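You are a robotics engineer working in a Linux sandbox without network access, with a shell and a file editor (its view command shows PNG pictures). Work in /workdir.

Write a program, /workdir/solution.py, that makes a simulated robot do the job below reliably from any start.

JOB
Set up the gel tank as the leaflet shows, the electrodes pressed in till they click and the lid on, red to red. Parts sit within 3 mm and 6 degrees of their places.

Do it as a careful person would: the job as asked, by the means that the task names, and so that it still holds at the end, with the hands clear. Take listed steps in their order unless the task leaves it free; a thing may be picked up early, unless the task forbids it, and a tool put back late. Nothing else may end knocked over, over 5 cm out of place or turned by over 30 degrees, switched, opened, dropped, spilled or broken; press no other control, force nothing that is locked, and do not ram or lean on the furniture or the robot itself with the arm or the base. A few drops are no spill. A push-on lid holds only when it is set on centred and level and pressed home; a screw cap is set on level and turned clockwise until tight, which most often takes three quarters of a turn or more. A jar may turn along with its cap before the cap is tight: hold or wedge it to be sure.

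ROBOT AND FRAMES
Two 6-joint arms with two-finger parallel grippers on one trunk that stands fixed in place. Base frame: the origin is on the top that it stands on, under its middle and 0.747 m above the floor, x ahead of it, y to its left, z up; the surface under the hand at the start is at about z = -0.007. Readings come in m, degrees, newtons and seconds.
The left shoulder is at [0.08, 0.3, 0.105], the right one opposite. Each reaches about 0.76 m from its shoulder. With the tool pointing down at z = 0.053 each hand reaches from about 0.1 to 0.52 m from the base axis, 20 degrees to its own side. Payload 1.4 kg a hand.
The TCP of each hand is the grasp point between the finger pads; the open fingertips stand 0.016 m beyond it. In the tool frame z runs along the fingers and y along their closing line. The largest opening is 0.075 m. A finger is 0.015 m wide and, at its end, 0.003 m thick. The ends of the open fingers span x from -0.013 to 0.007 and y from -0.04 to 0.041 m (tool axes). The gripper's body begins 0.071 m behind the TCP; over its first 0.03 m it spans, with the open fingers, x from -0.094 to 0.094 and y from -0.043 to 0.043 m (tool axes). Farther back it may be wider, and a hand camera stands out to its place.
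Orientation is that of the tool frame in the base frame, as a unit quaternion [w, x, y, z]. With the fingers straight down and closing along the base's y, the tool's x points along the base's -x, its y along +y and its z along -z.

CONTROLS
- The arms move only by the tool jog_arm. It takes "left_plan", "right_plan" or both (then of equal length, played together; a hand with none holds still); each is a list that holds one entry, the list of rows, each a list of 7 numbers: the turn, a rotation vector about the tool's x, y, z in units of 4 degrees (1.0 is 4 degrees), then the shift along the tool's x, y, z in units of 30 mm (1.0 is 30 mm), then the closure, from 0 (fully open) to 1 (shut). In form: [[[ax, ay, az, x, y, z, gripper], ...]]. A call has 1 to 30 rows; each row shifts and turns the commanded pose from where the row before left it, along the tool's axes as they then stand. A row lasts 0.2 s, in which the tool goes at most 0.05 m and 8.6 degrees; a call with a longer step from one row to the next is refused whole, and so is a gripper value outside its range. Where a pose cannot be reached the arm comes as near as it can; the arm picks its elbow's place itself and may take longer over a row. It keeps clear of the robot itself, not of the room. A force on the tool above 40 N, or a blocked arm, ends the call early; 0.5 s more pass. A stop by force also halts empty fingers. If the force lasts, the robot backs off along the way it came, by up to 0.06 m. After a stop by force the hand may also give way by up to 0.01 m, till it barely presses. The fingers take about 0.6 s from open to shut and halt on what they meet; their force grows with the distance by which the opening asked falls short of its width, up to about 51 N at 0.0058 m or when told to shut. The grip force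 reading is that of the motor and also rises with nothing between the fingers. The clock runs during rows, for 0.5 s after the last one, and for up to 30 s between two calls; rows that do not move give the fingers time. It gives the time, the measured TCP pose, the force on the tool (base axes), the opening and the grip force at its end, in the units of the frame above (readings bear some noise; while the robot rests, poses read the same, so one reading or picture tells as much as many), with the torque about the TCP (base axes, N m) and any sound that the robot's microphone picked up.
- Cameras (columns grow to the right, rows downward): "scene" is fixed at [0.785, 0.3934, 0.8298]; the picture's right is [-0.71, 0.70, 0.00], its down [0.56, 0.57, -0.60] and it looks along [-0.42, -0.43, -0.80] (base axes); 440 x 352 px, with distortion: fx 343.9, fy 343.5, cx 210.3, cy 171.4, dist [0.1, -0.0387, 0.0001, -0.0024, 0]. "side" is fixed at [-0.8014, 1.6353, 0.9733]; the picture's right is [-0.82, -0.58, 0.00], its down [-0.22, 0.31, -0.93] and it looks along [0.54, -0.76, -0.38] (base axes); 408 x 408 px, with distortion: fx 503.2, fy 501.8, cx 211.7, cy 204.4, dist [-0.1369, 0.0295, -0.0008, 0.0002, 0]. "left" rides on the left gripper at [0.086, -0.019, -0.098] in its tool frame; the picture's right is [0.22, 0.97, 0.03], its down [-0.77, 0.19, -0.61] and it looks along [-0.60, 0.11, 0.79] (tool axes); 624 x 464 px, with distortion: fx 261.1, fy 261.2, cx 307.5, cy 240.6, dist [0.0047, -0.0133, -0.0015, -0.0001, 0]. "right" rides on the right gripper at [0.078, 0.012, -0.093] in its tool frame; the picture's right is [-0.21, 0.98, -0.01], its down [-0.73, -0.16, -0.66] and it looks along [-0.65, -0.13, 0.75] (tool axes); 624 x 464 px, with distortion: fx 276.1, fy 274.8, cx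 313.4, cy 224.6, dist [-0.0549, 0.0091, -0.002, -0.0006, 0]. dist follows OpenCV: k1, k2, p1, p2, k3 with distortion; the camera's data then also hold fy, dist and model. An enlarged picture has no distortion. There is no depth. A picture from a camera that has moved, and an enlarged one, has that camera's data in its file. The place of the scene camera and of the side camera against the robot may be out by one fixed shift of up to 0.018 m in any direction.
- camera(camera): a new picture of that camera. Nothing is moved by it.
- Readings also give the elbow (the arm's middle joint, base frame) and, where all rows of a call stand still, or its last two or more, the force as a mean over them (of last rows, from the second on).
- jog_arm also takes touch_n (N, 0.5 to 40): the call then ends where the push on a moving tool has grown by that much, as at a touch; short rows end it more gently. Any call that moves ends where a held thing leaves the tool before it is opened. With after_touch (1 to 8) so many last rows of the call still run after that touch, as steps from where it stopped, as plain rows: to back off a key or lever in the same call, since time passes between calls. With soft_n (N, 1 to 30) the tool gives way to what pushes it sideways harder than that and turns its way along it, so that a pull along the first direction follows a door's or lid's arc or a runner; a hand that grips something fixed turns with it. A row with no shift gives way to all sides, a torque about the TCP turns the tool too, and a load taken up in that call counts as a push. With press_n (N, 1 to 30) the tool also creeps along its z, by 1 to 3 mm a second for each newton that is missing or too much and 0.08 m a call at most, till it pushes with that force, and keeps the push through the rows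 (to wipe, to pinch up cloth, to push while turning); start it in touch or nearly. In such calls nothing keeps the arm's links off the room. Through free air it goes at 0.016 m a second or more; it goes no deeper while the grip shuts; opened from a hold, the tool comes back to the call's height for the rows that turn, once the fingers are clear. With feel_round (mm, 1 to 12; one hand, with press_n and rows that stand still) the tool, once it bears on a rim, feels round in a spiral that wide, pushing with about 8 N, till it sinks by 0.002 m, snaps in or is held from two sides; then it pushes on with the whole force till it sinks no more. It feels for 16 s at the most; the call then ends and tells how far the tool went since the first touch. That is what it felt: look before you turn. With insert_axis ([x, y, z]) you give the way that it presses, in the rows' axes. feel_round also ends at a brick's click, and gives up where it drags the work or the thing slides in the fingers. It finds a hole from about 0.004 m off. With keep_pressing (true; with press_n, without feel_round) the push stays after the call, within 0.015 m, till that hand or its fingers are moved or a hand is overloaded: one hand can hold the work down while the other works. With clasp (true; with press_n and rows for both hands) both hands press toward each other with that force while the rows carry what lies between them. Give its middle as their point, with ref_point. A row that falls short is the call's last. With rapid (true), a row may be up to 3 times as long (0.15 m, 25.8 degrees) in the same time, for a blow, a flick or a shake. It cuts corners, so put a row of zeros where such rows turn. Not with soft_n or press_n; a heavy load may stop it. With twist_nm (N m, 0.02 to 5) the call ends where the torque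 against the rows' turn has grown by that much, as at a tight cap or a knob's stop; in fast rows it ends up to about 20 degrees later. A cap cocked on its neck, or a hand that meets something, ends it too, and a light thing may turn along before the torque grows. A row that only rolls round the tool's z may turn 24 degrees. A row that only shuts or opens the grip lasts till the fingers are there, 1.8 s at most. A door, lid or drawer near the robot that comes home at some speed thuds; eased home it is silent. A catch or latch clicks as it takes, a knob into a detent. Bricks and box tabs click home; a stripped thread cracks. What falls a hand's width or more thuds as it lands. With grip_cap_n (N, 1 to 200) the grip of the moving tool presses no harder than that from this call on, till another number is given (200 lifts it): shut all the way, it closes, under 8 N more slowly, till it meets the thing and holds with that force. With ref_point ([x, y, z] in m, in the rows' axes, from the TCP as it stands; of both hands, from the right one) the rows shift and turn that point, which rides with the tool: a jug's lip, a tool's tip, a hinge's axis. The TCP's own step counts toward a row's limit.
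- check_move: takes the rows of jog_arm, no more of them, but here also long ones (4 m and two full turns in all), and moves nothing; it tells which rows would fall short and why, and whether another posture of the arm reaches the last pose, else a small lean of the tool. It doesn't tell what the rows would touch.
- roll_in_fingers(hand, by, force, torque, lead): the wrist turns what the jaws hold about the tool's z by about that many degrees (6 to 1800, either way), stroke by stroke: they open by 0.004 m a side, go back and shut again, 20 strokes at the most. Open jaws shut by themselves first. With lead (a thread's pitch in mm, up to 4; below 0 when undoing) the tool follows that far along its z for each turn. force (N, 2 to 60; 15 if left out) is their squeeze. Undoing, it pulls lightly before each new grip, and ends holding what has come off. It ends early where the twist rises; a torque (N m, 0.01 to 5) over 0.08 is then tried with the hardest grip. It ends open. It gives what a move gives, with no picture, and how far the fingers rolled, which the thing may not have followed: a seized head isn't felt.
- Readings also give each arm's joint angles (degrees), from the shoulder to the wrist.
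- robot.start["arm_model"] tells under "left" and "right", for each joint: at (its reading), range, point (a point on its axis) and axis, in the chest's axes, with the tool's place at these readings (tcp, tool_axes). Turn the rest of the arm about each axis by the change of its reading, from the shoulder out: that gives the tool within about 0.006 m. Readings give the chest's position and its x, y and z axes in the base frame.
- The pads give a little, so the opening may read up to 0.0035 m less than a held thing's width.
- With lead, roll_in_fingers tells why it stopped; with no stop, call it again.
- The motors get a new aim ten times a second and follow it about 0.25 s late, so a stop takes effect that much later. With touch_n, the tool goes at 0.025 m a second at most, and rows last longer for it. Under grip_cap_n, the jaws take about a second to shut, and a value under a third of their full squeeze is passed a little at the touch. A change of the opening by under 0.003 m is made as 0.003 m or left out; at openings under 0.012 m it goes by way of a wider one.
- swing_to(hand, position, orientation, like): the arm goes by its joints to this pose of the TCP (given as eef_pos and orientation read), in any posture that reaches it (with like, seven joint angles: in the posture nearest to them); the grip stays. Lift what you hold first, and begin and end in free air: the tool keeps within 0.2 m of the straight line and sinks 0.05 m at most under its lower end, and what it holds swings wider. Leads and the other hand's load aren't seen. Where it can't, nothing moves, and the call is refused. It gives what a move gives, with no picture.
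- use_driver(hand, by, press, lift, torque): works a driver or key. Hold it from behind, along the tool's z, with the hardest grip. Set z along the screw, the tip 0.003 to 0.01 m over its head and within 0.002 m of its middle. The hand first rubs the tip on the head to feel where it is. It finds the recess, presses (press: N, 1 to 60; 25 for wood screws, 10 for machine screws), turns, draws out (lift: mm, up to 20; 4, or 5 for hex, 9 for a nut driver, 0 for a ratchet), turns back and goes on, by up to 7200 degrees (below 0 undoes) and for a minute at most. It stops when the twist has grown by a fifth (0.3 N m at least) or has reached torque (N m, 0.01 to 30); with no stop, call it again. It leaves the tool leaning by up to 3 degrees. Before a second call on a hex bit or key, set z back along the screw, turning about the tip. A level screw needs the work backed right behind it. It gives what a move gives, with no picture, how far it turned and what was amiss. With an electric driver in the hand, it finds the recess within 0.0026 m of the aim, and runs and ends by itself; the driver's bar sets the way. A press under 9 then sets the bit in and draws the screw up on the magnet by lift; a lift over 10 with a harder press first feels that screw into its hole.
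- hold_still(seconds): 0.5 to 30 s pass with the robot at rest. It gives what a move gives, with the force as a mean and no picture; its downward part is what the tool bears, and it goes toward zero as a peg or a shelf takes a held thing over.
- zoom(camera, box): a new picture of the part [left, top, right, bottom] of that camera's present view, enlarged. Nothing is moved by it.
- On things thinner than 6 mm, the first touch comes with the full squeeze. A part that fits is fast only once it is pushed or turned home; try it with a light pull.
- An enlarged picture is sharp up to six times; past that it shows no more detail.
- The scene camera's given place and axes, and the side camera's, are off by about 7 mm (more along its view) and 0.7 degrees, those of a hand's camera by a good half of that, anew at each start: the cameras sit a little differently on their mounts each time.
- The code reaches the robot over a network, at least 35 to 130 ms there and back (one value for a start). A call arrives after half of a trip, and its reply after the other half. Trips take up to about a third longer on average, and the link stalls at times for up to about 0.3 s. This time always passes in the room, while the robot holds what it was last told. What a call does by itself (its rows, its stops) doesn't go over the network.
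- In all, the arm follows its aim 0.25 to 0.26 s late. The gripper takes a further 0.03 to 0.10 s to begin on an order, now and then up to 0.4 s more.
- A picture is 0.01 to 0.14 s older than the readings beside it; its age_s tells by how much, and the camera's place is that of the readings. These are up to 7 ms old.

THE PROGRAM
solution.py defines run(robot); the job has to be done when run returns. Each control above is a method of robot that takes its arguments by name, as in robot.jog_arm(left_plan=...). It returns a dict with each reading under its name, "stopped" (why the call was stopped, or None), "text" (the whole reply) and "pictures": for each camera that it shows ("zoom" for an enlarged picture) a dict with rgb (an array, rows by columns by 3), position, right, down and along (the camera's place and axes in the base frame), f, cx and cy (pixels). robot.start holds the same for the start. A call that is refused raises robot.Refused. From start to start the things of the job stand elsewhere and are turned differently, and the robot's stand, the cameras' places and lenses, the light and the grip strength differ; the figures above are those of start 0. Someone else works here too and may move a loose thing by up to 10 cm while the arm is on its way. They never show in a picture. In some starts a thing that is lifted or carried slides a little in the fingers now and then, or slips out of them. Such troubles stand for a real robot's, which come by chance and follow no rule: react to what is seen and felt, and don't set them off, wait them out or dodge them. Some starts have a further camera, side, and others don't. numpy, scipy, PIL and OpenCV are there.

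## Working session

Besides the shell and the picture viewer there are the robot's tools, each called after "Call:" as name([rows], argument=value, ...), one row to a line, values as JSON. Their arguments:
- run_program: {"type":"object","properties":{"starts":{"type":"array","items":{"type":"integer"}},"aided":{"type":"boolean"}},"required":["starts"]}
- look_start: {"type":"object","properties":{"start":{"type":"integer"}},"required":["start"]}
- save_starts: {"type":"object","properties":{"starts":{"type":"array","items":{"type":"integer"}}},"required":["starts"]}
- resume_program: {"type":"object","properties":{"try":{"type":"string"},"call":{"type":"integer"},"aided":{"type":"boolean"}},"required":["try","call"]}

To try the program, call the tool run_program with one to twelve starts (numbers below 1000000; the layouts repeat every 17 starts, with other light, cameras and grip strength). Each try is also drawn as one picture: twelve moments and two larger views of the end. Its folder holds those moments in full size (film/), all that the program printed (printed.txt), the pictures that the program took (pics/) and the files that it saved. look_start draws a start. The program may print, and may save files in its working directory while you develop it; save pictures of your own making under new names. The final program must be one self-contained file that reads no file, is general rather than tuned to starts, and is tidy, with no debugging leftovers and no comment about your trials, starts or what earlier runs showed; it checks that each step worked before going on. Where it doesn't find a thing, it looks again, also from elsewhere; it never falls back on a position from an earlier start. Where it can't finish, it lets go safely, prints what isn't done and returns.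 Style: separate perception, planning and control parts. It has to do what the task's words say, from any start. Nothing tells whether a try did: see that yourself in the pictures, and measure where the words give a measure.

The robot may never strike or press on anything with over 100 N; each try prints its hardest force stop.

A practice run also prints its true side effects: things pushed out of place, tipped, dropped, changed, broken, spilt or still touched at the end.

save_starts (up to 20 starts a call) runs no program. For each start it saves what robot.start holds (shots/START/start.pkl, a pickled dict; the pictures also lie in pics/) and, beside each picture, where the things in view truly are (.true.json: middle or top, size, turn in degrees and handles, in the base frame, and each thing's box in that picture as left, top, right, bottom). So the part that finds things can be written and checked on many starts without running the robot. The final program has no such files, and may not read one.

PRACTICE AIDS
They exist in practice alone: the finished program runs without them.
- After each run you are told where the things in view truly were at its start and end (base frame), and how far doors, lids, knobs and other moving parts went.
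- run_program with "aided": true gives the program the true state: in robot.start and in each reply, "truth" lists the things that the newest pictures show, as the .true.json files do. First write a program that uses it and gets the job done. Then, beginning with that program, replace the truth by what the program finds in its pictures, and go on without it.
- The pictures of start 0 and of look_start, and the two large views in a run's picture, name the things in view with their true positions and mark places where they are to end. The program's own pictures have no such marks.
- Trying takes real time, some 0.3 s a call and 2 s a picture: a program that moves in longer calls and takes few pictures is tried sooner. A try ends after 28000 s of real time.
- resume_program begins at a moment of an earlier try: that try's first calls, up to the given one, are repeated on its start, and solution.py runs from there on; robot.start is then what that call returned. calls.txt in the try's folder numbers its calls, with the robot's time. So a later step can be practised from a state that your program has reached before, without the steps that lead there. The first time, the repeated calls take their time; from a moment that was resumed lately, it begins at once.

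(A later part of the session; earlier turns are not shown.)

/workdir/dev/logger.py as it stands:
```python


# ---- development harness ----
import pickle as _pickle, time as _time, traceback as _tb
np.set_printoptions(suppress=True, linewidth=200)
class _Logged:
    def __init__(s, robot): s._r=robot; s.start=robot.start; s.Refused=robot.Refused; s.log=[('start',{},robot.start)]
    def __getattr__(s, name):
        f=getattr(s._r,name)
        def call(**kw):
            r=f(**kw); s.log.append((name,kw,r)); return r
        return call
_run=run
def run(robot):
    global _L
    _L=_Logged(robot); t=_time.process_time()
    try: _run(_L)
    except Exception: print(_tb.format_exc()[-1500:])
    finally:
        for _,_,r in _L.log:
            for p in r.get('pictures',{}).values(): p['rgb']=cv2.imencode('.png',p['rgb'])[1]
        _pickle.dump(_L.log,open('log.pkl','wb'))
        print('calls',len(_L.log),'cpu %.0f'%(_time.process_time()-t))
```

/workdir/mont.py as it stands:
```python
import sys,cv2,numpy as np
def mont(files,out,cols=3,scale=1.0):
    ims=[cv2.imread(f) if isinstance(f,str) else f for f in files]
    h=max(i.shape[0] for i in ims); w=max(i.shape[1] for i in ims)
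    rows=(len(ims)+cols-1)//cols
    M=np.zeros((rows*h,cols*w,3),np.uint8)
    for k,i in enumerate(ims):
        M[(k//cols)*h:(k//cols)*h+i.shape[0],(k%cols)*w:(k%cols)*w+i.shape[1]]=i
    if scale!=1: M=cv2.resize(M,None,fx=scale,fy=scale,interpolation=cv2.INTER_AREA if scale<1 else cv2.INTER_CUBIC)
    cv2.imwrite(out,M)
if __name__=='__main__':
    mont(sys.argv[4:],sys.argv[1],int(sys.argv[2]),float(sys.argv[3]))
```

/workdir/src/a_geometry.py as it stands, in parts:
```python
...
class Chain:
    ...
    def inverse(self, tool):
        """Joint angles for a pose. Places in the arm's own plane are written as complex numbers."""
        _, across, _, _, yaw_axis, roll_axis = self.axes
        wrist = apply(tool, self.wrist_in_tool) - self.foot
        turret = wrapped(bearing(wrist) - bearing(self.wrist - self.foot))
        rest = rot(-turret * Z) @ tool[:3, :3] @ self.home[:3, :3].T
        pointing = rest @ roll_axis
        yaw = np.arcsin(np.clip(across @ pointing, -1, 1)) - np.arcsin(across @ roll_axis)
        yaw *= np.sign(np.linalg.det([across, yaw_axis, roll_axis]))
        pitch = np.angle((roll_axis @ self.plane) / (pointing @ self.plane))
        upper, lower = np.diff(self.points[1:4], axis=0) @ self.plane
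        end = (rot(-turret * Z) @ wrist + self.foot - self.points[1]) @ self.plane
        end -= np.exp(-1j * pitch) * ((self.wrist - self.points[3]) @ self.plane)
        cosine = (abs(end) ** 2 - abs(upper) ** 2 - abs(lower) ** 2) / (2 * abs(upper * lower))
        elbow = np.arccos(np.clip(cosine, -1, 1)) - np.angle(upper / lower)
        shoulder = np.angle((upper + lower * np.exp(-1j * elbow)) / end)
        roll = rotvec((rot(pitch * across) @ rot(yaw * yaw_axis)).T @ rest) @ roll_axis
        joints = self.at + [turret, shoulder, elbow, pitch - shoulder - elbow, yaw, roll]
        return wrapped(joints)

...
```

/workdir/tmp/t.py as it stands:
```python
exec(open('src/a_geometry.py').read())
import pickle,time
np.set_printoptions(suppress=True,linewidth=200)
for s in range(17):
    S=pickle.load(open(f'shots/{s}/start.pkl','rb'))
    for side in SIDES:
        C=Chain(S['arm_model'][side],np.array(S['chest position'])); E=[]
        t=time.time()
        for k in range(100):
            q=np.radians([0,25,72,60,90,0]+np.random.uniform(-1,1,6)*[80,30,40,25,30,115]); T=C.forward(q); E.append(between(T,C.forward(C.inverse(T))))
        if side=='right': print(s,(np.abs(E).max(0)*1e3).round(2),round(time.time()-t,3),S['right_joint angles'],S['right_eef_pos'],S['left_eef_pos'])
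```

Call:
run_program(starts=[17,18,19,20,21,22,23,24,25], aided=true)

```text
start 17: the program ran to its end; ended at 32 s after 28 calls; force stops 0; side effects: none; picture: runs/009_start17/film.png
truly, at the start (base frame, m): gel tray middle [0.552, -0.187, 0.014], turned -122.0 degrees; casting gate middle [0.438, -0.297, 0.022], turned 109.0 degrees; casting gate middle [0.432, -0.371, 0.022], turned 111.0 degrees; blue gel comb middle [0.323, -0.316, 0.023], turned -83.0 degrees; green gel comb middle [0.332, -0.257, 0.019], turned 105.0 degrees; orange gel comb middle [0.306, -0.245, 0.019], turned 108.0 degrees; gel tank lid middle [0.432, 0.017, 0.026], turned -93.0 degrees; black electrode middle [0.263, 0.176, 0.034], turned -83.0 degrees; red electrode middle [0.271, 0.116, 0.034], turned 97.0 degrees; gel tank leaflet middle [0.605, 0.253, 0.126], turned -84.0 degrees; teal lab t-shirt middle [0.283, 0.461, 0.039], its own corners (two of the hem, then the upper outer ends) [[0.313, 0.563, -0.005], [0.299, 0.53, -0.006], [0.232, 0.552, 0.024], [0.246, 0.553, -0.003]], the middle of its top edge [0.269, 0.4, 0.072], 12% lying open; gel tank kit board middle [0.35, -0.054, 0.008], turned -83.0 degrees; gel tank middle [0.299, -0.06, 0.024], turned -83.0 degrees; orange tube case middle [0.474, -0.483, -0.181], turned -107.0 degrees; yellow tube case middle [0.324, -0.527, -0.181], turned -81.0 degrees
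truly, at the end (base frame, m): gel tray middle [0.552, -0.187, 0.014], turned -122.0 degrees; casting gate middle [0.438, -0.297, 0.022], turned 109.0 degrees; casting gate middle [0.432, -0.371, 0.022], turned 111.0 degrees; blue gel comb middle [0.323, -0.316, 0.023], turned -83.0 degrees; green gel comb middle [0.332, -0.257, 0.019], turned 105.0 degrees; orange gel comb middle [0.306, -0.245, 0.019], turned 108.0 degrees; gel tank lid middle [0.432, 0.017, 0.026], turned -93.0 degrees; black electrode middle [0.263, 0.176, 0.034], turned -83.0 degrees; red electrode middle [0.271, 0.116, 0.034], turned 97.0 degrees; teal lab t-shirt middle [0.283, 0.46, 0.037], its own corners (two of the hem, then the upper outer ends) [[0.313, 0.563, -0.005], [0.299, 0.53, -0.006], [0.232, 0.551, 0.023], [0.246, 0.552, -0.003]], the middle of its top edge [0.268, 0.395, 0.067], 13% lying open; yellow tube case middle [0.324, -0.527, -0.181], turned -81.0 degrees; gel tank leaflet middle [0.605, 0.253, 0.126], turned -84.0 degrees; orange tube case middle [0.474, -0.483, -0.181], turned -107.0 degrees; gel tank middle [0.299, -0.06, 0.024], turned -83.0 degrees; gel tank kit board middle [0.35, -0.054, 0.008], turned -83.0 degrees
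left [0.38 0.29 0.19] 10 [ 2.3   0.07  0.84 -0.77 -0.02 -0.23] None
right [ 0.33 -0.1   0.14] 0 [-0.22  1.12 -0.84 -0.38 -0.21 -0.15] None
right [ 0.38 -0.52  0.14] 6 [ 0.22 -0.53  1.57 -1.06  0.42  0.46] None
left [0.34 0.12 0.17] 6 [60.7  -0.5   1.09 -0.73  0.15 -0.46] None
left [0.25 0.12 0.14] 0 [79.7   0.15  0.15  0.02  0.18 -0.5 ] None
left [ 0.26 -0.05  0.14] 6 [113.66  -1.28   2.13  -1.2    0.06  -0.29] None
left [0.36 0.04 0.14] 6 [77.01 -0.29  0.99 -0.68 -0.24  0.12] None
left [0.25 0.15 0.19] 8 [75.8   0.1   0.13 -0.57 -0.36  0.64] None
left [0.27 0.27 0.2 ] 10 [15.67  0.41 -0.33  0.05 -0.31 -0.04] None
calls 29 cpu 0

start 18: the program ran to its end; ended at 36 s after 28 calls; force stops 0; side effects: none; picture: runs/009_start18/film.png
truly, at the start (base frame, m): gel tray middle [0.359, -0.267, 0.02], turned 92.0 degrees; casting gate middle [0.36, -0.456, 0.021], turned -67.0 degrees; casting gate middle [0.33, -0.516, 0.021], turned 80.0 degrees; blue gel comb middle [0.219, -0.439, 0.022], turned -94.0 degrees; green gel comb middle [0.205, -0.39, 0.018], turned 75.0 degrees; orange gel comb middle [0.224, -0.353, 0.022], turned 86.0 degrees; gel tank lid middle [0.366, 0.053, 0.026], turned -94.0 degrees; black electrode middle [0.253, 0.067, 0.034], turned -94.0 degrees; red electrode middle [0.257, 0.021, 0.034], turned 84.0 degrees; teal lab t-shirt middle [0.327, 0.337, 0.037], its own corners (two of the hem, then the upper outer ends) [[0.375, 0.432, -0.007], [0.355, 0.402, -0.007], [0.293, 0.437, 0.022], [0.307, 0.434, -0.005]], the middle of its top edge [0.301, 0.28, 0.07], 13% lying open; gel tank leaflet middle [0.584, 0.093, 0.124], turned -100.0 degrees; yellow tube case middle [0.195, -0.652, -0.183], turned -94.0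 degrees; small gel pack middle [0.093, -0.607, -0.184]; vacuum manifold kit board middle [0.486, 0.052, -0.182], turned -94.0 degrees
truly, at the end (base frame, m): gel tray middle [0.359, -0.267, 0.02], turned 92.0 degrees; casting gate middle [0.36, -0.456, 0.021], turned -67.0 degrees; casting gate middle [0.33, -0.516, 0.021], turned 80.0 degrees; blue gel comb middle [0.219, -0.439, 0.022], turned -94.0 degrees; green gel comb middle [0.205, -0.39, 0.018], turned 75.0 degrees; orange gel comb middle [0.224, -0.353, 0.022], turned 86.0 degrees; gel tank lid middle [0.366, 0.053, 0.026], turned -94.0 degrees; black electrode middle [0.253, 0.067, 0.034], turned -94.0 degrees; red electrode middle [0.257, 0.021, 0.034], turned 84.0 degrees; teal lab t-shirt middle [0.326, 0.336, 0.035], its own corners (two of the hem, then the upper outer ends) [[0.375, 0.432, -0.007], [0.355, 0.402, -0.007], [0.293, 0.435, 0.021], [0.307, 0.434, -0.004]], the middle of its top edge [0.301, 0.269, 0.06], 13% lying open; gel tank middle [0.243, -0.177, 0.023], turned -94.0 degrees; gel tank kit board middle [0.295, -0.181, 0.007], turned -94.0 degrees; yellow tube case middle [0.195, -0.652, -0.183], turned -94.0 degrees; small gel pack middle [0.093, -0.607, -0.184]; gel tank leaflet middle [0.584, 0.093, 0.124], turned -100.0 degrees
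left [0.38 0.29 0.19] 10 [ 2.03  0.5   0.09 -0.23  0.01 -0.19] None
right [ 0.46 -0.25  0.14] 8 [-0.01 -0.96  1.61 -0.6  -0.08 -0.25] None
right [ 0.48 -0.45  0.14] 12 [ 0.24 -1.17  1.88 -0.96  0.13  0.08] None
left [0.34 0.12 0.17] 6 [60.51  0.04 -0.38  0.09  0.16 -0.26] None
left [0.25 0.12 0.14] 0 [79.53  0.6  -0.59  0.35 -0.05 -0.15] None
left [ 0.26 -0.05  0.14] 6 [113.39  -0.32   0.32  -0.26   0.23  -0.09] None
left [0.36 0.04 0.14] 6 [76.82  0.47 -0.43  0.05  0.04  0.57] None
left [0.25 0.15 0.19] 8 [75.85  0.14  0.02  0.19  0.07  0.09] None
left [0.27 0.27 0.2 ] 10 [15.53  0.19  0.18 -0.37 -0.05  0.25] None
calls 29 cpu 0

start 19: the program ran to its end; ended at 35 s after 28 calls; force stops 0; side effects: none; picture: runs/009_start19/film.png
truly, at the start (base frame, m): gel tray middle [0.427, -0.318, 0.02], turned -170.0 degrees; casting gate middle [0.373, -0.47, 0.021], turned 89.0 degrees; casting gate middle [0.384, -0.51, 0.021], turned 62.0 degrees; blue gel comb middle [0.249, -0.453, 0.022], turned -91.0 degrees; green gel comb middle [0.251, -0.367, 0.022], turned 89.0 degrees; orange gel comb middle [0.265, -0.385, 0.018], turned 89.0 degrees; gel tank lid middle [0.38, 0.031, 0.025], turned 97.0 degrees; black electrode middle [0.261, 0.054, 0.033], turned -91.0 degrees; red electrode middle [0.259, -0.008, 0.033], turned 89.0 degrees; teal lab t-shirt middle [0.322, 0.327, 0.037], its own corners (two of the hem, then the upper outer ends) [[0.366, 0.424, -0.007], [0.348, 0.393, -0.007], [0.285, 0.425, 0.022], [0.298, 0.424, -0.005]], the middle of its top edge [0.3, 0.269, 0.07], 13% lying open; gel tank leaflet middle [0.579, 0.097, 0.124], turned -94.0 degrees
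truly, at the end (base frame, m): gel tray middle [0.427, -0.318, 0.02], turned -170.0 degrees; casting gate middle [0.373, -0.47, 0.021], turned 89.0 degrees; casting gate middle [0.384, -0.51, 0.021], turned 62.0 degrees; blue gel comb middle [0.249, -0.453, 0.022], turned -91.0 degrees; green gel comb middle [0.251, -0.367, 0.022], turned 89.0 degrees; orange gel comb middle [0.265, -0.385, 0.018], turned 89.0 degrees; gel tank lid middle [0.38, 0.031, 0.025], turned 97.0 degrees; black electrode middle [0.261, 0.054, 0.033], turned -91.0 degrees; red electrode middle [0.259, -0.008, 0.033], turned 89.0 degrees; teal lab t-shirt middle [0.322, 0.326, 0.034], its own corners (two of the hem, then the upper outer ends) [[0.366, 0.424, -0.007], [0.348, 0.393, -0.007], [0.285, 0.423, 0.021], [0.298, 0.423, -0.005]], the middle of its top edge [0.3, 0.259, 0.06], 13% lying open; gel tank middle [0.262, -0.19, 0.023], turned -91.0 degrees; gel tank kit board middle [0.314, -0.191, 0.006], turned -91.0 degrees; gel tank leaflet middle [0.579, 0.097, 0.124], turned -94.0 degrees
left [0.38 0.29 0.19] 10 [ 2.13  0.26  0.31 -0.22 -0.01 -0.17] None
left [0.34 0.12 0.17] 6 [60.58 -0.67  0.65 -0.34  0.15  0.  ] None
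left [0.25 0.12 0.14] 0 [79.43 -0.09  0.02 -0.04 -0.02  0.17] None
left [ 0.26 -0.05  0.14] 6 [113.52  -0.55   0.83  -0.27   0.06  -0.07] None
left [0.36 0.04 0.14] 6 [76.87  0.    0.3  -0.28 -0.22  0.41] None
left [0.25 0.15 0.19] 8 [75.77  0.4  -0.26 -0.18 -0.17  0.26] None
left [0.27 0.27 0.2 ] 10 [15.28  0.37 -0.3  -0.19  0.07  0.18] None
calls 29 cpu 0

start 20: the program ran to its end; ended at 37 s after 28 calls; force stops 0; side effects: none; picture: runs/009_start20/film.png
truly, at the start (base frame, m): gel tray middle [0.561, -0.551, 0.014], turned 154.0 degrees; casting gate middle [0.422, -0.433, 0.023], turned 63.0 degrees; casting gate middle [0.434, -0.481, 0.023], turned 95.0 degrees; blue gel comb middle [0.3, -0.435, 0.024], turned -85.0 degrees; green gel comb middle [0.296, -0.355, 0.02], turned 95.0 degrees; orange gel comb middle [0.278, -0.381, 0.02], turned -93.0 degrees; gel tank lid middle [0.388, 0.091, 0.027], turned 95.0 degrees; black electrode middle [0.258, 0.092, 0.036], turned -85.0 degrees; red electrode middle [0.263, 0.028, 0.036], turned 95.0 degrees; teal lab t-shirt middle [0.295, 0.36, 0.038], its own corners (two of the hem, then the upper outer ends) [[0.329, 0.461, -0.006], [0.313, 0.428, -0.007], [0.247, 0.454, 0.023], [0.261, 0.453, -0.004]], the middle of its top edge [0.278, 0.3, 0.071], 12% lying open; gel tank leaflet middle [0.576, 0.185, 0.125], turned -89.0 degrees; manifold base middle [0.56, 0.098, -0.152], turned -85.0 degrees; vacuum manifold kit board middle [0.495, 0.102, -0.182], turned -85.0 degrees
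truly, at the end (base frame, m): gel tray middle [0.561, -0.551, 0.014], turned 154.0 degrees; casting gate middle [0.422, -0.433, 0.023], turned 63.0 degrees; casting gate middle [0.434, -0.481, 0.023], turned 95.0 degrees; blue gel comb middle [0.3, -0.435, 0.024], turned -85.0 degrees; green gel comb middle [0.296, -0.355, 0.02], turned 95.0 degrees; orange gel comb middle [0.278, -0.381, 0.02], turned -93.0 degrees; gel tank lid middle [0.388, 0.091, 0.027], turned 95.0 degrees; black electrode middle [0.258, 0.092, 0.036], turned -85.0 degrees; red electrode middle [0.263, 0.028, 0.036], turned 95.0 degrees; teal lab t-shirt middle [0.295, 0.36, 0.037], its own corners (two of the hem, then the upper outer ends) [[0.329, 0.461, -0.006], [0.313, 0.428, -0.007], [0.248, 0.453, 0.022], [0.261, 0.453, -0.004]], the middle of its top edge [0.278, 0.297, 0.068], 13% lying open; gel tank middle [0.285, -0.161, 0.025], turned -85.0 degrees; gel tank kit board middle [0.34, -0.157, 0.008], turned -85.0 degrees; gel tank leaflet middle [0.576, 0.185, 0.125], turned -89.0 degrees
left [0.38 0.29 0.19] 10 [ 2.2   0.3   0.22 -0.16 -0.13 -0.24] None
right [ 0.48 -0.45  0.14] 12 [ 0.29 -0.6   0.79 -2.09  0.14  0.38] None
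left [0.34 0.12 0.17] 6 [60.59 -0.25  0.17 -0.07  0.29 -0.1 ] None
left [0.25 0.12 0.14] 0 [79.62  0.32 -0.23  0.14  0.04  0.01] None
left [ 0.26 -0.05  0.14] 6 [113.77  -0.72   0.78  -0.52   0.03  -0.22] None
left [0.36 0.04 0.14] 6 [77.02  0.66 -0.72  0.32 -0.2   0.12] None
left [0.25 0.15 0.19] 8 [75.92  0.57 -0.71  0.09 -0.19  0.17] None
left [0.27 0.27 0.2 ] 10 [15.83  0.07 -0.08 -0.32 -0.26 -0.3 ] None
calls 29 cpu 0

start 21: the program ran to its end; ended at 32 s after 28 calls; force stops 0; side effects: none; picture: runs/009_start21/film.png
truly, at the start (base frame, m): gel tray middle [0.476, -0.252, 0.023], turned -55.0 degrees; casting gate middle [0.375, -0.391, 0.026], turned -120.0 degrees; casting gate middle [0.399, -0.43, 0.026], turned 83.0 degrees; blue gel comb middle [0.268, -0.385, 0.027], turned -91.0 degrees; green gel comb middle [0.26, -0.314, 0.023], turned 99.0 degrees; orange gel comb middle [0.269, -0.341, 0.027], turned 89.0 degrees; gel tank lid middle [0.429, 0.107, 0.03], turned 104.0 degrees; black electrode middle [0.28, 0.137, 0.038], turned -91.0 degrees; red electrode middle [0.288, 0.084, 0.038], turned 101.0 degrees; teal lab t-shirt middle [0.343, 0.402, 0.04], its own corners (two of the hem, then the upper outer ends) [[0.387, 0.499, -0.003], [0.369, 0.469, -0.003], [0.306, 0.501, 0.026], [0.319, 0.499, -0.001]], the middle of its top edge [0.32, 0.343, 0.073], 13% lying open; gel tank kit board middle [0.335, -0.116, 0.011], turned -91.0 degrees; gel tank middle [0.281, -0.115, 0.028], turned -91.0 degrees; gel tank leaflet middle [0.632, 0.155, 0.128], turned -92.0 degrees; vacuum manifold kit board middle [0.516, 0.125, -0.179], turned -91.0 degrees; manifold base middle [0.579, 0.116, -0.15], turned -91.0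 degrees
truly, at the end (base frame, m): gel tray middle [0.476, -0.252, 0.023], turned -55.0 degrees; casting gate middle [0.375, -0.391, 0.026], turned -120.0 degrees; casting gate middle [0.399, -0.43, 0.026], turned 83.0 degrees; blue gel comb middle [0.268, -0.385, 0.027], turned -91.0 degrees; green gel comb middle [0.26, -0.314, 0.023], turned 99.0 degrees; orange gel comb middle [0.269, -0.341, 0.027], turned 89.0 degrees; gel tank lid middle [0.429, 0.107, 0.03], turned 104.0 degrees; black electrode middle [0.28, 0.137, 0.038], turned -91.0 degrees; red electrode middle [0.288, 0.084, 0.038], turned 101.0 degrees; teal lab t-shirt middle [0.343, 0.403, 0.041], its own corners (two of the hem, then the upper outer ends) [[0.387, 0.499, -0.003], [0.369, 0.469, -0.003], [0.306, 0.501, 0.025], [0.319, 0.499, -0.001]], the middle of its top edge [0.32, 0.344, 0.073], 13% lying open; gel tank middle [0.281, -0.115, 0.028], turned -91.0 degrees; gel tank kit board middle [0.335, -0.116, 0.011], turned -91.0 degrees; gel tank leaflet middle [0.632, 0.155, 0.128], turned -92.0 degrees
left [0.38 0.29 0.19] 10 [ 2.46  0.45  0.08  0.06 -0.03 -0.16] None
left [0.34 0.12 0.17] 6 [60.67 -0.46  0.45 -0.35  0.14 -0.16] None
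left [0.25 0.12 0.14] 0 [79.82  0.27 -0.42  0.27  0.02 -0.08] None
left [ 0.26 -0.05  0.14] 6 [113.7   -0.43   0.51  -0.31   0.11  -0.07] None
left [0.36 0.04 0.14] 6 [76.92  0.27 -0.25  0.21 -0.07  0.32] None
left [0.25 0.15 0.19] 8 [75.85  0.21 -0.29  0.21  0.03  0.5 ] None
left [0.27 0.27 0.2 ] 10 [15.79  0.4  -0.5  -0.01 -0.19  0.22] None
calls 29 cpu 0

start 22: the program ran to its end; ended at 32 s after 28 calls; force stops 0; side effects: none; picture: runs/009_start22/film.png
truly, at the start (base frame, m): gel tray middle [0.499, -0.221, 0.025], turned -94.0 degrees; casting gate middle [0.44, -0.423, 0.029], turned -47.0 degrees; casting gate middle [0.443, -0.474, 0.029], turned 96.0 degrees; blue gel comb middle [0.315, -0.433, 0.03], turned -84.0 degrees; green gel comb middle [0.307, -0.348, 0.03], turned 96.0 degrees; orange gel comb middle [0.303, -0.38, 0.026], turned 95.0 degrees; gel tank lid middle [0.428, 0.028, 0.033], turned 103.0 degrees; black electrode middle [0.266, 0.066, 0.041], turned -84.0 degrees; red electrode middle [0.276, 0.014, 0.041], turned 109.0 degrees; teal lab t-shirt middle [0.294, 0.348, 0.045], its own corners (two of the hem, then the upper outer ends) [[0.326, 0.449, 0.001], [0.311, 0.416, 0.001], [0.245, 0.44, 0.03], [0.259, 0.44, 0.003]], the middle of its top edge [0.278, 0.287, 0.078], 12% lying open; gel tank kit board middle [0.348, -0.168, 0.014], turned -84.0 degrees; gel tank middle [0.296, -0.173, 0.031], turned -84.0 degrees; gel tank leaflet middle [0.603, 0.158, 0.132], turned -84.0 degrees; vacuum manifold kit board middle [0.498, 0.093, -0.174], turned -84.0 degrees; teal sample box right lid wing middle [0.482, -0.518, -0.184], turned to 0.0 degrees (shut 90.0, open 0.0); teal sample box right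 back ear middle [0.401, -0.537, -0.184], turned to 0.0 degrees (shut 90.0, open 0.0)
truly, at the end (base frame, m): gel tray middle [0.499, -0.221, 0.025], turned -94.0 degrees; casting gate middle [0.44, -0.423, 0.029], turned -47.0 degrees; casting gate middle [0.443, -0.474, 0.029], turned 96.0 degrees; blue gel comb middle [0.315, -0.433, 0.03], turned -84.0 degrees; green gel comb middle [0.307, -0.348, 0.03], turned 96.0 degrees; orange gel comb middle [0.303, -0.38, 0.026], turned 95.0 degrees; gel tank lid middle [0.428, 0.028, 0.033], turned 103.0 degrees; black electrode middle [0.266, 0.066, 0.041], turned -84.0 degrees; red electrode middle [0.276, 0.014, 0.041], turned 109.0 degrees; teal lab t-shirt middle [0.294, 0.348, 0.045], its own corners (two of the hem, then the upper outer ends) [[0.326, 0.449, 0.001], [0.311, 0.416, 0.001], [0.245, 0.44, 0.03], [0.259, 0.44, 0.003]], the middle of its top edge [0.278, 0.288, 0.078], 12% lying open; gel tank middle [0.296, -0.173, 0.031], turned -84.0 degrees; gel tank kit board middle [0.348, -0.168, 0.014], turned -84.0 degrees; teal sample box inner wall middle [0.172, -0.445, -0.184], turned to 0.0 degrees (shut 90.0, open 0.0); teal sample box right side middle [0.318, -0.545, -0.184], turned to 0.0 degrees (shut 90.0, open 0.0); teal sample box right back ear middle [0.401, -0.537, -0.184], turned to 0.0 degrees (shut 90.0, open 0.0); gel tank leaflet middle [0.603, 0.158, 0.132], turned -84.0 degrees
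truly, parts that move: teal sample box right lid wing turns from 90 (shut) to 0 (open) degrees: 0 at the start, 0 to 0 on the way, 0 at the end; teal sample box right back ear turns from 90 (shut) to 0 (open) degrees: 0 at the start, 0 to 0 on the way, 0 at the end; teal sample box right side turns from 90 (shut) to 0 (open) degrees: 0 at the start, 0 to 0 on the way, 0 at the end; teal sample box inner wall turns from 90 (shut) to 0 (open) degrees: 0 at the start, 0 to 0 on the way, 0 at the end
left [0.38 0.29 0.19] 10 [ 2.33 -0.18  0.51  0.03 -0.03 -0.26] None
right [ 0.46 -0.25  0.14] 8 [-0.1  -0.8   1.19 -0.46 -0.19 -0.19] None
right [ 0.48 -0.45  0.14] 12 [ 0.32 -1.04  1.68 -2.84 -0.06  0.32] None
left [0.34 0.12 0.17] 6 [60.71 -0.01 -0.48  0.35  0.16 -0.46] None
left [0.25 0.12 0.14] 0 [79.88  0.63 -0.31  0.04 -0.05 -0.39] None
left [ 0.26 -0.05  0.14] 6 [113.74  -0.42  -0.02   0.06   0.17  -0.27] None
left [0.36 0.04 0.14] 6 [77.1  -0.05  0.33 -0.16 -0.1   0.3 ] None
left [0.25 0.15 0.19] 8 [75.75  0.11 -0.12 -0.37  0.08  0.23] None
left [0.27 0.27 0.2 ] 10 [15.68  0.18 -0.12 -0.06 -0.09 -0.08] None
calls 29 cpu 0

start 23: the program ran to its end; ended at 34 s after 28 calls; force stops 0; side effects: none; picture: runs/009_start23/film.png
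truly, at the start (base frame, m): gel tray middle [0.518, -0.3, 0.015], turned 177.0 degrees; casting gate middle [0.406, -0.434, 0.024], turned 95.0 degrees; casting gate middle [0.403, -0.492, 0.024], turned 59.0 degrees; blue gel comb middle [0.275, -0.442, 0.025], turned -88.0 degrees; green gel comb middle [0.271, -0.367, 0.021], turned 91.0 degrees; orange gel comb middle [0.273, -0.398, 0.025], turned 92.0 degrees; gel tank lid middle [0.4, 0.067, 0.029], turned 98.0 degrees; black electrode middle [0.256, 0.074, 0.037], turned -88.0 degrees; red electrode middle [0.263, 0.027, 0.037], turned 96.0 degrees; teal lab t-shirt middle [0.302, 0.346, 0.04], its own corners (two of the hem, then the upper outer ends) [[0.341, 0.445, -0.004], [0.324, 0.413, -0.004], [0.259, 0.442, 0.025], [0.273, 0.441, -0.002]], the middle of its top edge [0.283, 0.286, 0.072], 12% lying open; gel tank leaflet middle [0.601, 0.156, 0.127], turned -91.0 degrees; gel tank middle [0.272, -0.174, 0.026], turned -88.0 degrees; gel tank kit board middle [0.325, -0.172, 0.01], turned -88.0 degrees
truly, at the end (base frame, m): gel tray middle [0.518, -0.3, 0.015], turned 177.0 degrees; casting gate middle [0.406, -0.434, 0.024], turned 95.0 degrees; casting gate middle [0.403, -0.492, 0.024], turned 59.0 degrees; blue gel comb middle [0.275, -0.442, 0.025], turned -88.0 degrees; green gel comb middle [0.271, -0.367, 0.021], turned 91.0 degrees; orange gel comb middle [0.273, -0.398, 0.025], turned 92.0 degrees; gel tank lid middle [0.4, 0.067, 0.029], turned 98.0 degrees; black electrode middle [0.256, 0.074, 0.037], turned -88.0 degrees; red electrode middle [0.263, 0.027, 0.037], turned 96.0 degrees; teal lab t-shirt middle [0.303, 0.346, 0.04], its own corners (two of the hem, then the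 upper outer ends) [[0.341, 0.445, -0.004], [0.324, 0.413, -0.005], [0.26, 0.441, 0.025], [0.273, 0.441, -0.002]], the middle of its top edge [0.283, 0.286, 0.072], 12% lying open; gel tank middle [0.272, -0.174, 0.026], turned -88.0 degrees; gel tank kit board middle [0.325, -0.172, 0.01], turned -88.0 degrees; gel tank leaflet middle [0.601, 0.156, 0.127], turned -91.0 degrees
left [0.38 0.29 0.19] 10 [ 1.72  0.5   0.49 -0.52  0.06  0.23] None
left [0.34 0.12 0.17] 6 [60.13 -0.3   0.28 -0.12  0.21 -0.04] None
left [0.25 0.12 0.14] 0 [79.34  0.55 -0.51  0.16  0.15  0.03] None
left [ 0.26 -0.05  0.14] 6 [113.45  -0.73   1.05  -0.42   0.03  -0.07] None
left [0.36 0.04 0.14] 6 [76.81  0.33 -0.48  0.15 -0.11  0.22] None
left [0.25 0.15 0.19] 8 [75.74  0.61 -0.34  0.11 -0.01  0.44] None
left [0.27 0.27 0.2 ] 10 [15.86  0.26 -0.33 -0.04 -0.1   0.13] None
calls 29 cpu 0

start 24: the program ran to its end; ended at 32 s after 28 calls; force stops 0; side effects: none; picture: runs/009_start24/film.png
truly, at the start (base frame, m): gel tray middle [0.47, -0.299, 0.023], turned 50.0 degrees; casting gate middle [0.416, -0.374, 0.024], turned 111.0 degrees; casting gate middle [0.406, -0.421, 0.024], turned 99.0 degrees; blue gel comb middle [0.282, -0.392, 0.025], turned -88.0 degrees; green gel comb middle [0.279, -0.304, 0.025], turned 92.0 degrees; orange gel comb middle [0.281, -0.348, 0.025], turned 92.0 degrees; gel tank lid middle [0.371, 0.119, 0.029], turned 96.0 degrees; black electrode middle [0.263, 0.122, 0.037], turned -88.0 degrees; red electrode middle [0.266, 0.059, 0.037], turned 92.0 degrees; teal lab t-shirt middle [0.31, 0.395, 0.04], its own corners (two of the hem, then the upper outer ends) [[0.348, 0.494, -0.004], [0.331, 0.462, -0.004], [0.266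, 0.491, 0.025], [0.28, 0.49, -0.002]], the middle of its top edge [0.29, 0.336, 0.073], 12% lying open; gel tank leaflet middle [0.602, 0.215, 0.127], turned -84.0 degrees; gel tank kit board middle [0.333, -0.123, 0.01], turned -88.0 degrees; gel tank middle [0.279, -0.125, 0.026], turned -88.0 degrees; luer adapter middle [0.403, 0.43, -0.165], turned -88.0 degrees; teal sample box middle [0.276, -0.383, -0.189], turned -88.0 degrees; manifold base middle [0.564, 0.122, -0.15], turned -88.0 degrees
truly, at the end (base frame, m): gel tray middle [0.47, -0.299, 0.023], turned 50.0 degrees; casting gate middle [0.416, -0.374, 0.024], turned 111.0 degrees; casting gate middle [0.406, -0.421, 0.024], turned 99.0 degrees; blue gel comb middle [0.282, -0.392, 0.025], turned -88.0 degrees; green gel comb middle [0.279, -0.304, 0.025], turned 92.0 degrees; orange gel comb middle [0.281, -0.348, 0.025], turned 92.0 degrees; gel tank lid middle [0.371, 0.119, 0.029], turned 96.0 degrees; black electrode middle [0.263, 0.122, 0.037], turned -88.0 degrees; red electrode middle [0.266, 0.059, 0.037], turned 92.0 degrees; teal lab t-shirt middle [0.31, 0.395, 0.04], its own corners (two of the hem, then the upper outer ends) [[0.348, 0.494, -0.004], [0.331, 0.462, -0.004], [0.266, 0.49, 0.025], [0.28, 0.489, -0.002]], the middle of its top edge [0.29, 0.336, 0.073], 12% lying open; teal sample box middle [0.276, -0.383, -0.189], turned -88.0 degrees; teal sample box right front ear middle [0.193, -0.501, -0.189], turned to -0.0 degrees (shut 90.0, open 0.0); teal sample box front wall middle [0.191, -0.386, -0.189], turned to -0.0 degrees (shut 90.0, open 0.0); gel tank middle [0.279, -0.125, 0.026], turned -88.0 degrees; teal sample box inner wall middle [0.14, -0.388, -0.189],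 turned to 0.0 degrees (shut 90.0, open 0.0); small gel pack middle [0.156, -0.562, -0.181]
truly, parts that move: teal sample box left front ear turns from 90 (shut) to 0 (open) degrees: -0 at the start, -0 to -0 on the way, -0 at the end; teal sample box front wall turns from 90 (shut) to 0 (open) degrees: -0 at the start, -0 to -0 on the way, -0 at the end; teal sample box right front ear turns from 90 (shut) to 0 (open) degrees: -0 at the start, -0 to -0 on the way, -0 at the end; teal sample box inner wall turns from 90 (shut) to 0 (open) degrees: 0 at the start, 0 to 0 on the way, 0 at the end
left [0.38 0.29 0.19] 10 [ 1.98  0.23  0.33 -0.54 -0.08  0.21] None
left [0.34 0.12 0.17] 6 [60.41 -0.25  0.27 -0.06  0.31 -0.19] None
left [0.25 0.12 0.14] 0 [79.35  0.17 -0.17  0.12  0.02  0.26] None
left [ 0.26 -0.05  0.14] 6 [113.59  -0.61   0.81  -0.32   0.13  -0.29] None
left [0.36 0.04 0.14] 6 [76.96 -0.02  0.75 -0.5  -0.09  0.07] None
left [0.25 0.15 0.19] 8 [75.64  0.44 -0.71  0.14  0.06  0.29] None
left [0.27 0.27 0.2 ] 10 [15.91  0.78 -0.64 -0.02 -0.24 -0.3 ] None
calls 29 cpu 0

start 25: the program ran to its end; ended at 34 s after 28 calls; force stops 0; side effects: none; picture: runs/009_start25/film.png
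truly, at the start (base frame, m): gel tray middle [0.493, -0.267, 0.021], turned -23.0 degrees; casting gate middle [0.449, -0.393, 0.022], turned -56.0 degrees; casting gate middle [0.461, -0.435, 0.022], turned 98.0 degrees; blue gel comb middle [0.315, -0.395, 0.023], turned -84.0 degrees; green gel comb middle [0.31, -0.343, 0.021], turned 82.0 degrees; orange gel comb middle [0.306, -0.309, 0.023], turned 96.0 degrees; gel tank lid middle [0.374, 0.113, 0.027], turned 98.0 degrees; black electrode middle [0.261, 0.111, 0.035], turned -84.0 degrees; red electrode middle [0.267, 0.049, 0.035], turned 96.0 degrees; teal lab t-shirt middle [0.287, 0.389, 0.038], its own corners (two of the hem, then the upper outer ends) [[0.318, 0.491, -0.006], [0.304, 0.458, -0.006], [0.237, 0.481, 0.023], [0.251, 0.482, -0.003]], the middle of its top edge [0.272, 0.329, 0.071], 12% lying open; gel tank kit board middle [0.346, -0.126, 0.008], turned -84.0 degrees; gel tank middle [0.294, -0.132, 0.024], turned -84.0 degrees; gel tank leaflet middle [0.601, 0.173, 0.125], turned -83.0 degrees; vacuum manifold kit board middle [0.494, 0.136, -0.181], turned -84.0 degrees
truly, at the end (base frame, m): gel tray middle [0.493, -0.267, 0.021], turned -23.0 degrees; casting gate middle [0.449, -0.393, 0.022], turned -56.0 degrees; casting gate middle [0.461, -0.435, 0.022], turned 98.0 degrees; blue gel comb middle [0.315, -0.395, 0.023], turned -84.0 degrees; green gel comb middle [0.31, -0.343, 0.021], turned 82.0 degrees; orange gel comb middle [0.306, -0.309, 0.023], turned 96.0 degrees; gel tank lid middle [0.374, 0.113, 0.027], turned 98.0 degrees; black electrode middle [0.261, 0.111, 0.035], turned -84.0 degrees; red electrode middle [0.267, 0.049, 0.035], turned 96.0 degrees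; teal lab t-shirt middle [0.287, 0.389, 0.038], its own corners (two of the hem, then the upper outer ends) [[0.318, 0.491, -0.006], [0.304, 0.458, -0.006], [0.237, 0.481, 0.023], [0.251, 0.482, -0.003]], the middle of its top edge [0.272, 0.329, 0.071], 12% lying open; gel tank middle [0.294, -0.132, 0.024], turned -84.0 degrees; gel tank kit board middle [0.346, -0.126, 0.008], turned -84.0 degrees; gel tank leaflet middle [0.601, 0.173, 0.125], turned -83.0 degrees
left [0.38 0.29 0.19] 10 [ 2.4   0.28  0.64 -0.68 -0.29 -0.53] None
left [0.34 0.12 0.17] 6 [60.54 -0.52  0.59 -0.09  0.2  -0.07] None
left [0.25 0.12 0.14] 0 [79.75  0.78 -0.79  0.46  0.08 -0.27] None
left [ 0.26 -0.05  0.14] 6 [113.74  -0.44   0.91  -0.68  -0.02  -0.35] None
left [0.36 0.04 0.14] 6 [77.09  0.17  0.51 -0.43 -0.21 -0.04] None
left [0.25 0.15 0.19] 8 [75.82  0.61 -0.52  0.29 -0.02  0.28] None
left [0.27 0.27 0.2 ] 10 [15.81  0.24 -0.15 -0.08 -0.21 -0.03] None
calls 29 cpu 0
```

```bash
cd /workdir && export OMP_NUM_THREADS=1 && sed -i 's/joints = self.at + \[turret, shoulder/joints = self.at + [turret * self.axes[0, 2], shoulder/' src/a_geometry.py && sed -i "s/if side=='right': print(s,\(.*\),round.*/if s<2: print(s,\1)/" tmp/t.py && python3 tmp/t.py
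python3 mont.py tmp/a.png 4 0.75 $(ls runs/009_start20/pics/*right.png | sed -n '2,9p') $(ls runs/009_start22/pics/*right.png | sed -n '2p;4p;6p;8p') $(ls runs/009_start24/pics/*right.png | sed -n '2p;4p;6p;9p')
```

```text
0 [0.01 0.01 0.02 0.   0.   0.  ]
0 [0.01 0.01 0.01 0.01 0.01 0.  ]
1 [0.01 0.02 0.04 0.01 0.01 0.  ]
1 [0.01 0.01 0.01 0.05 0.05 0.  ]
```

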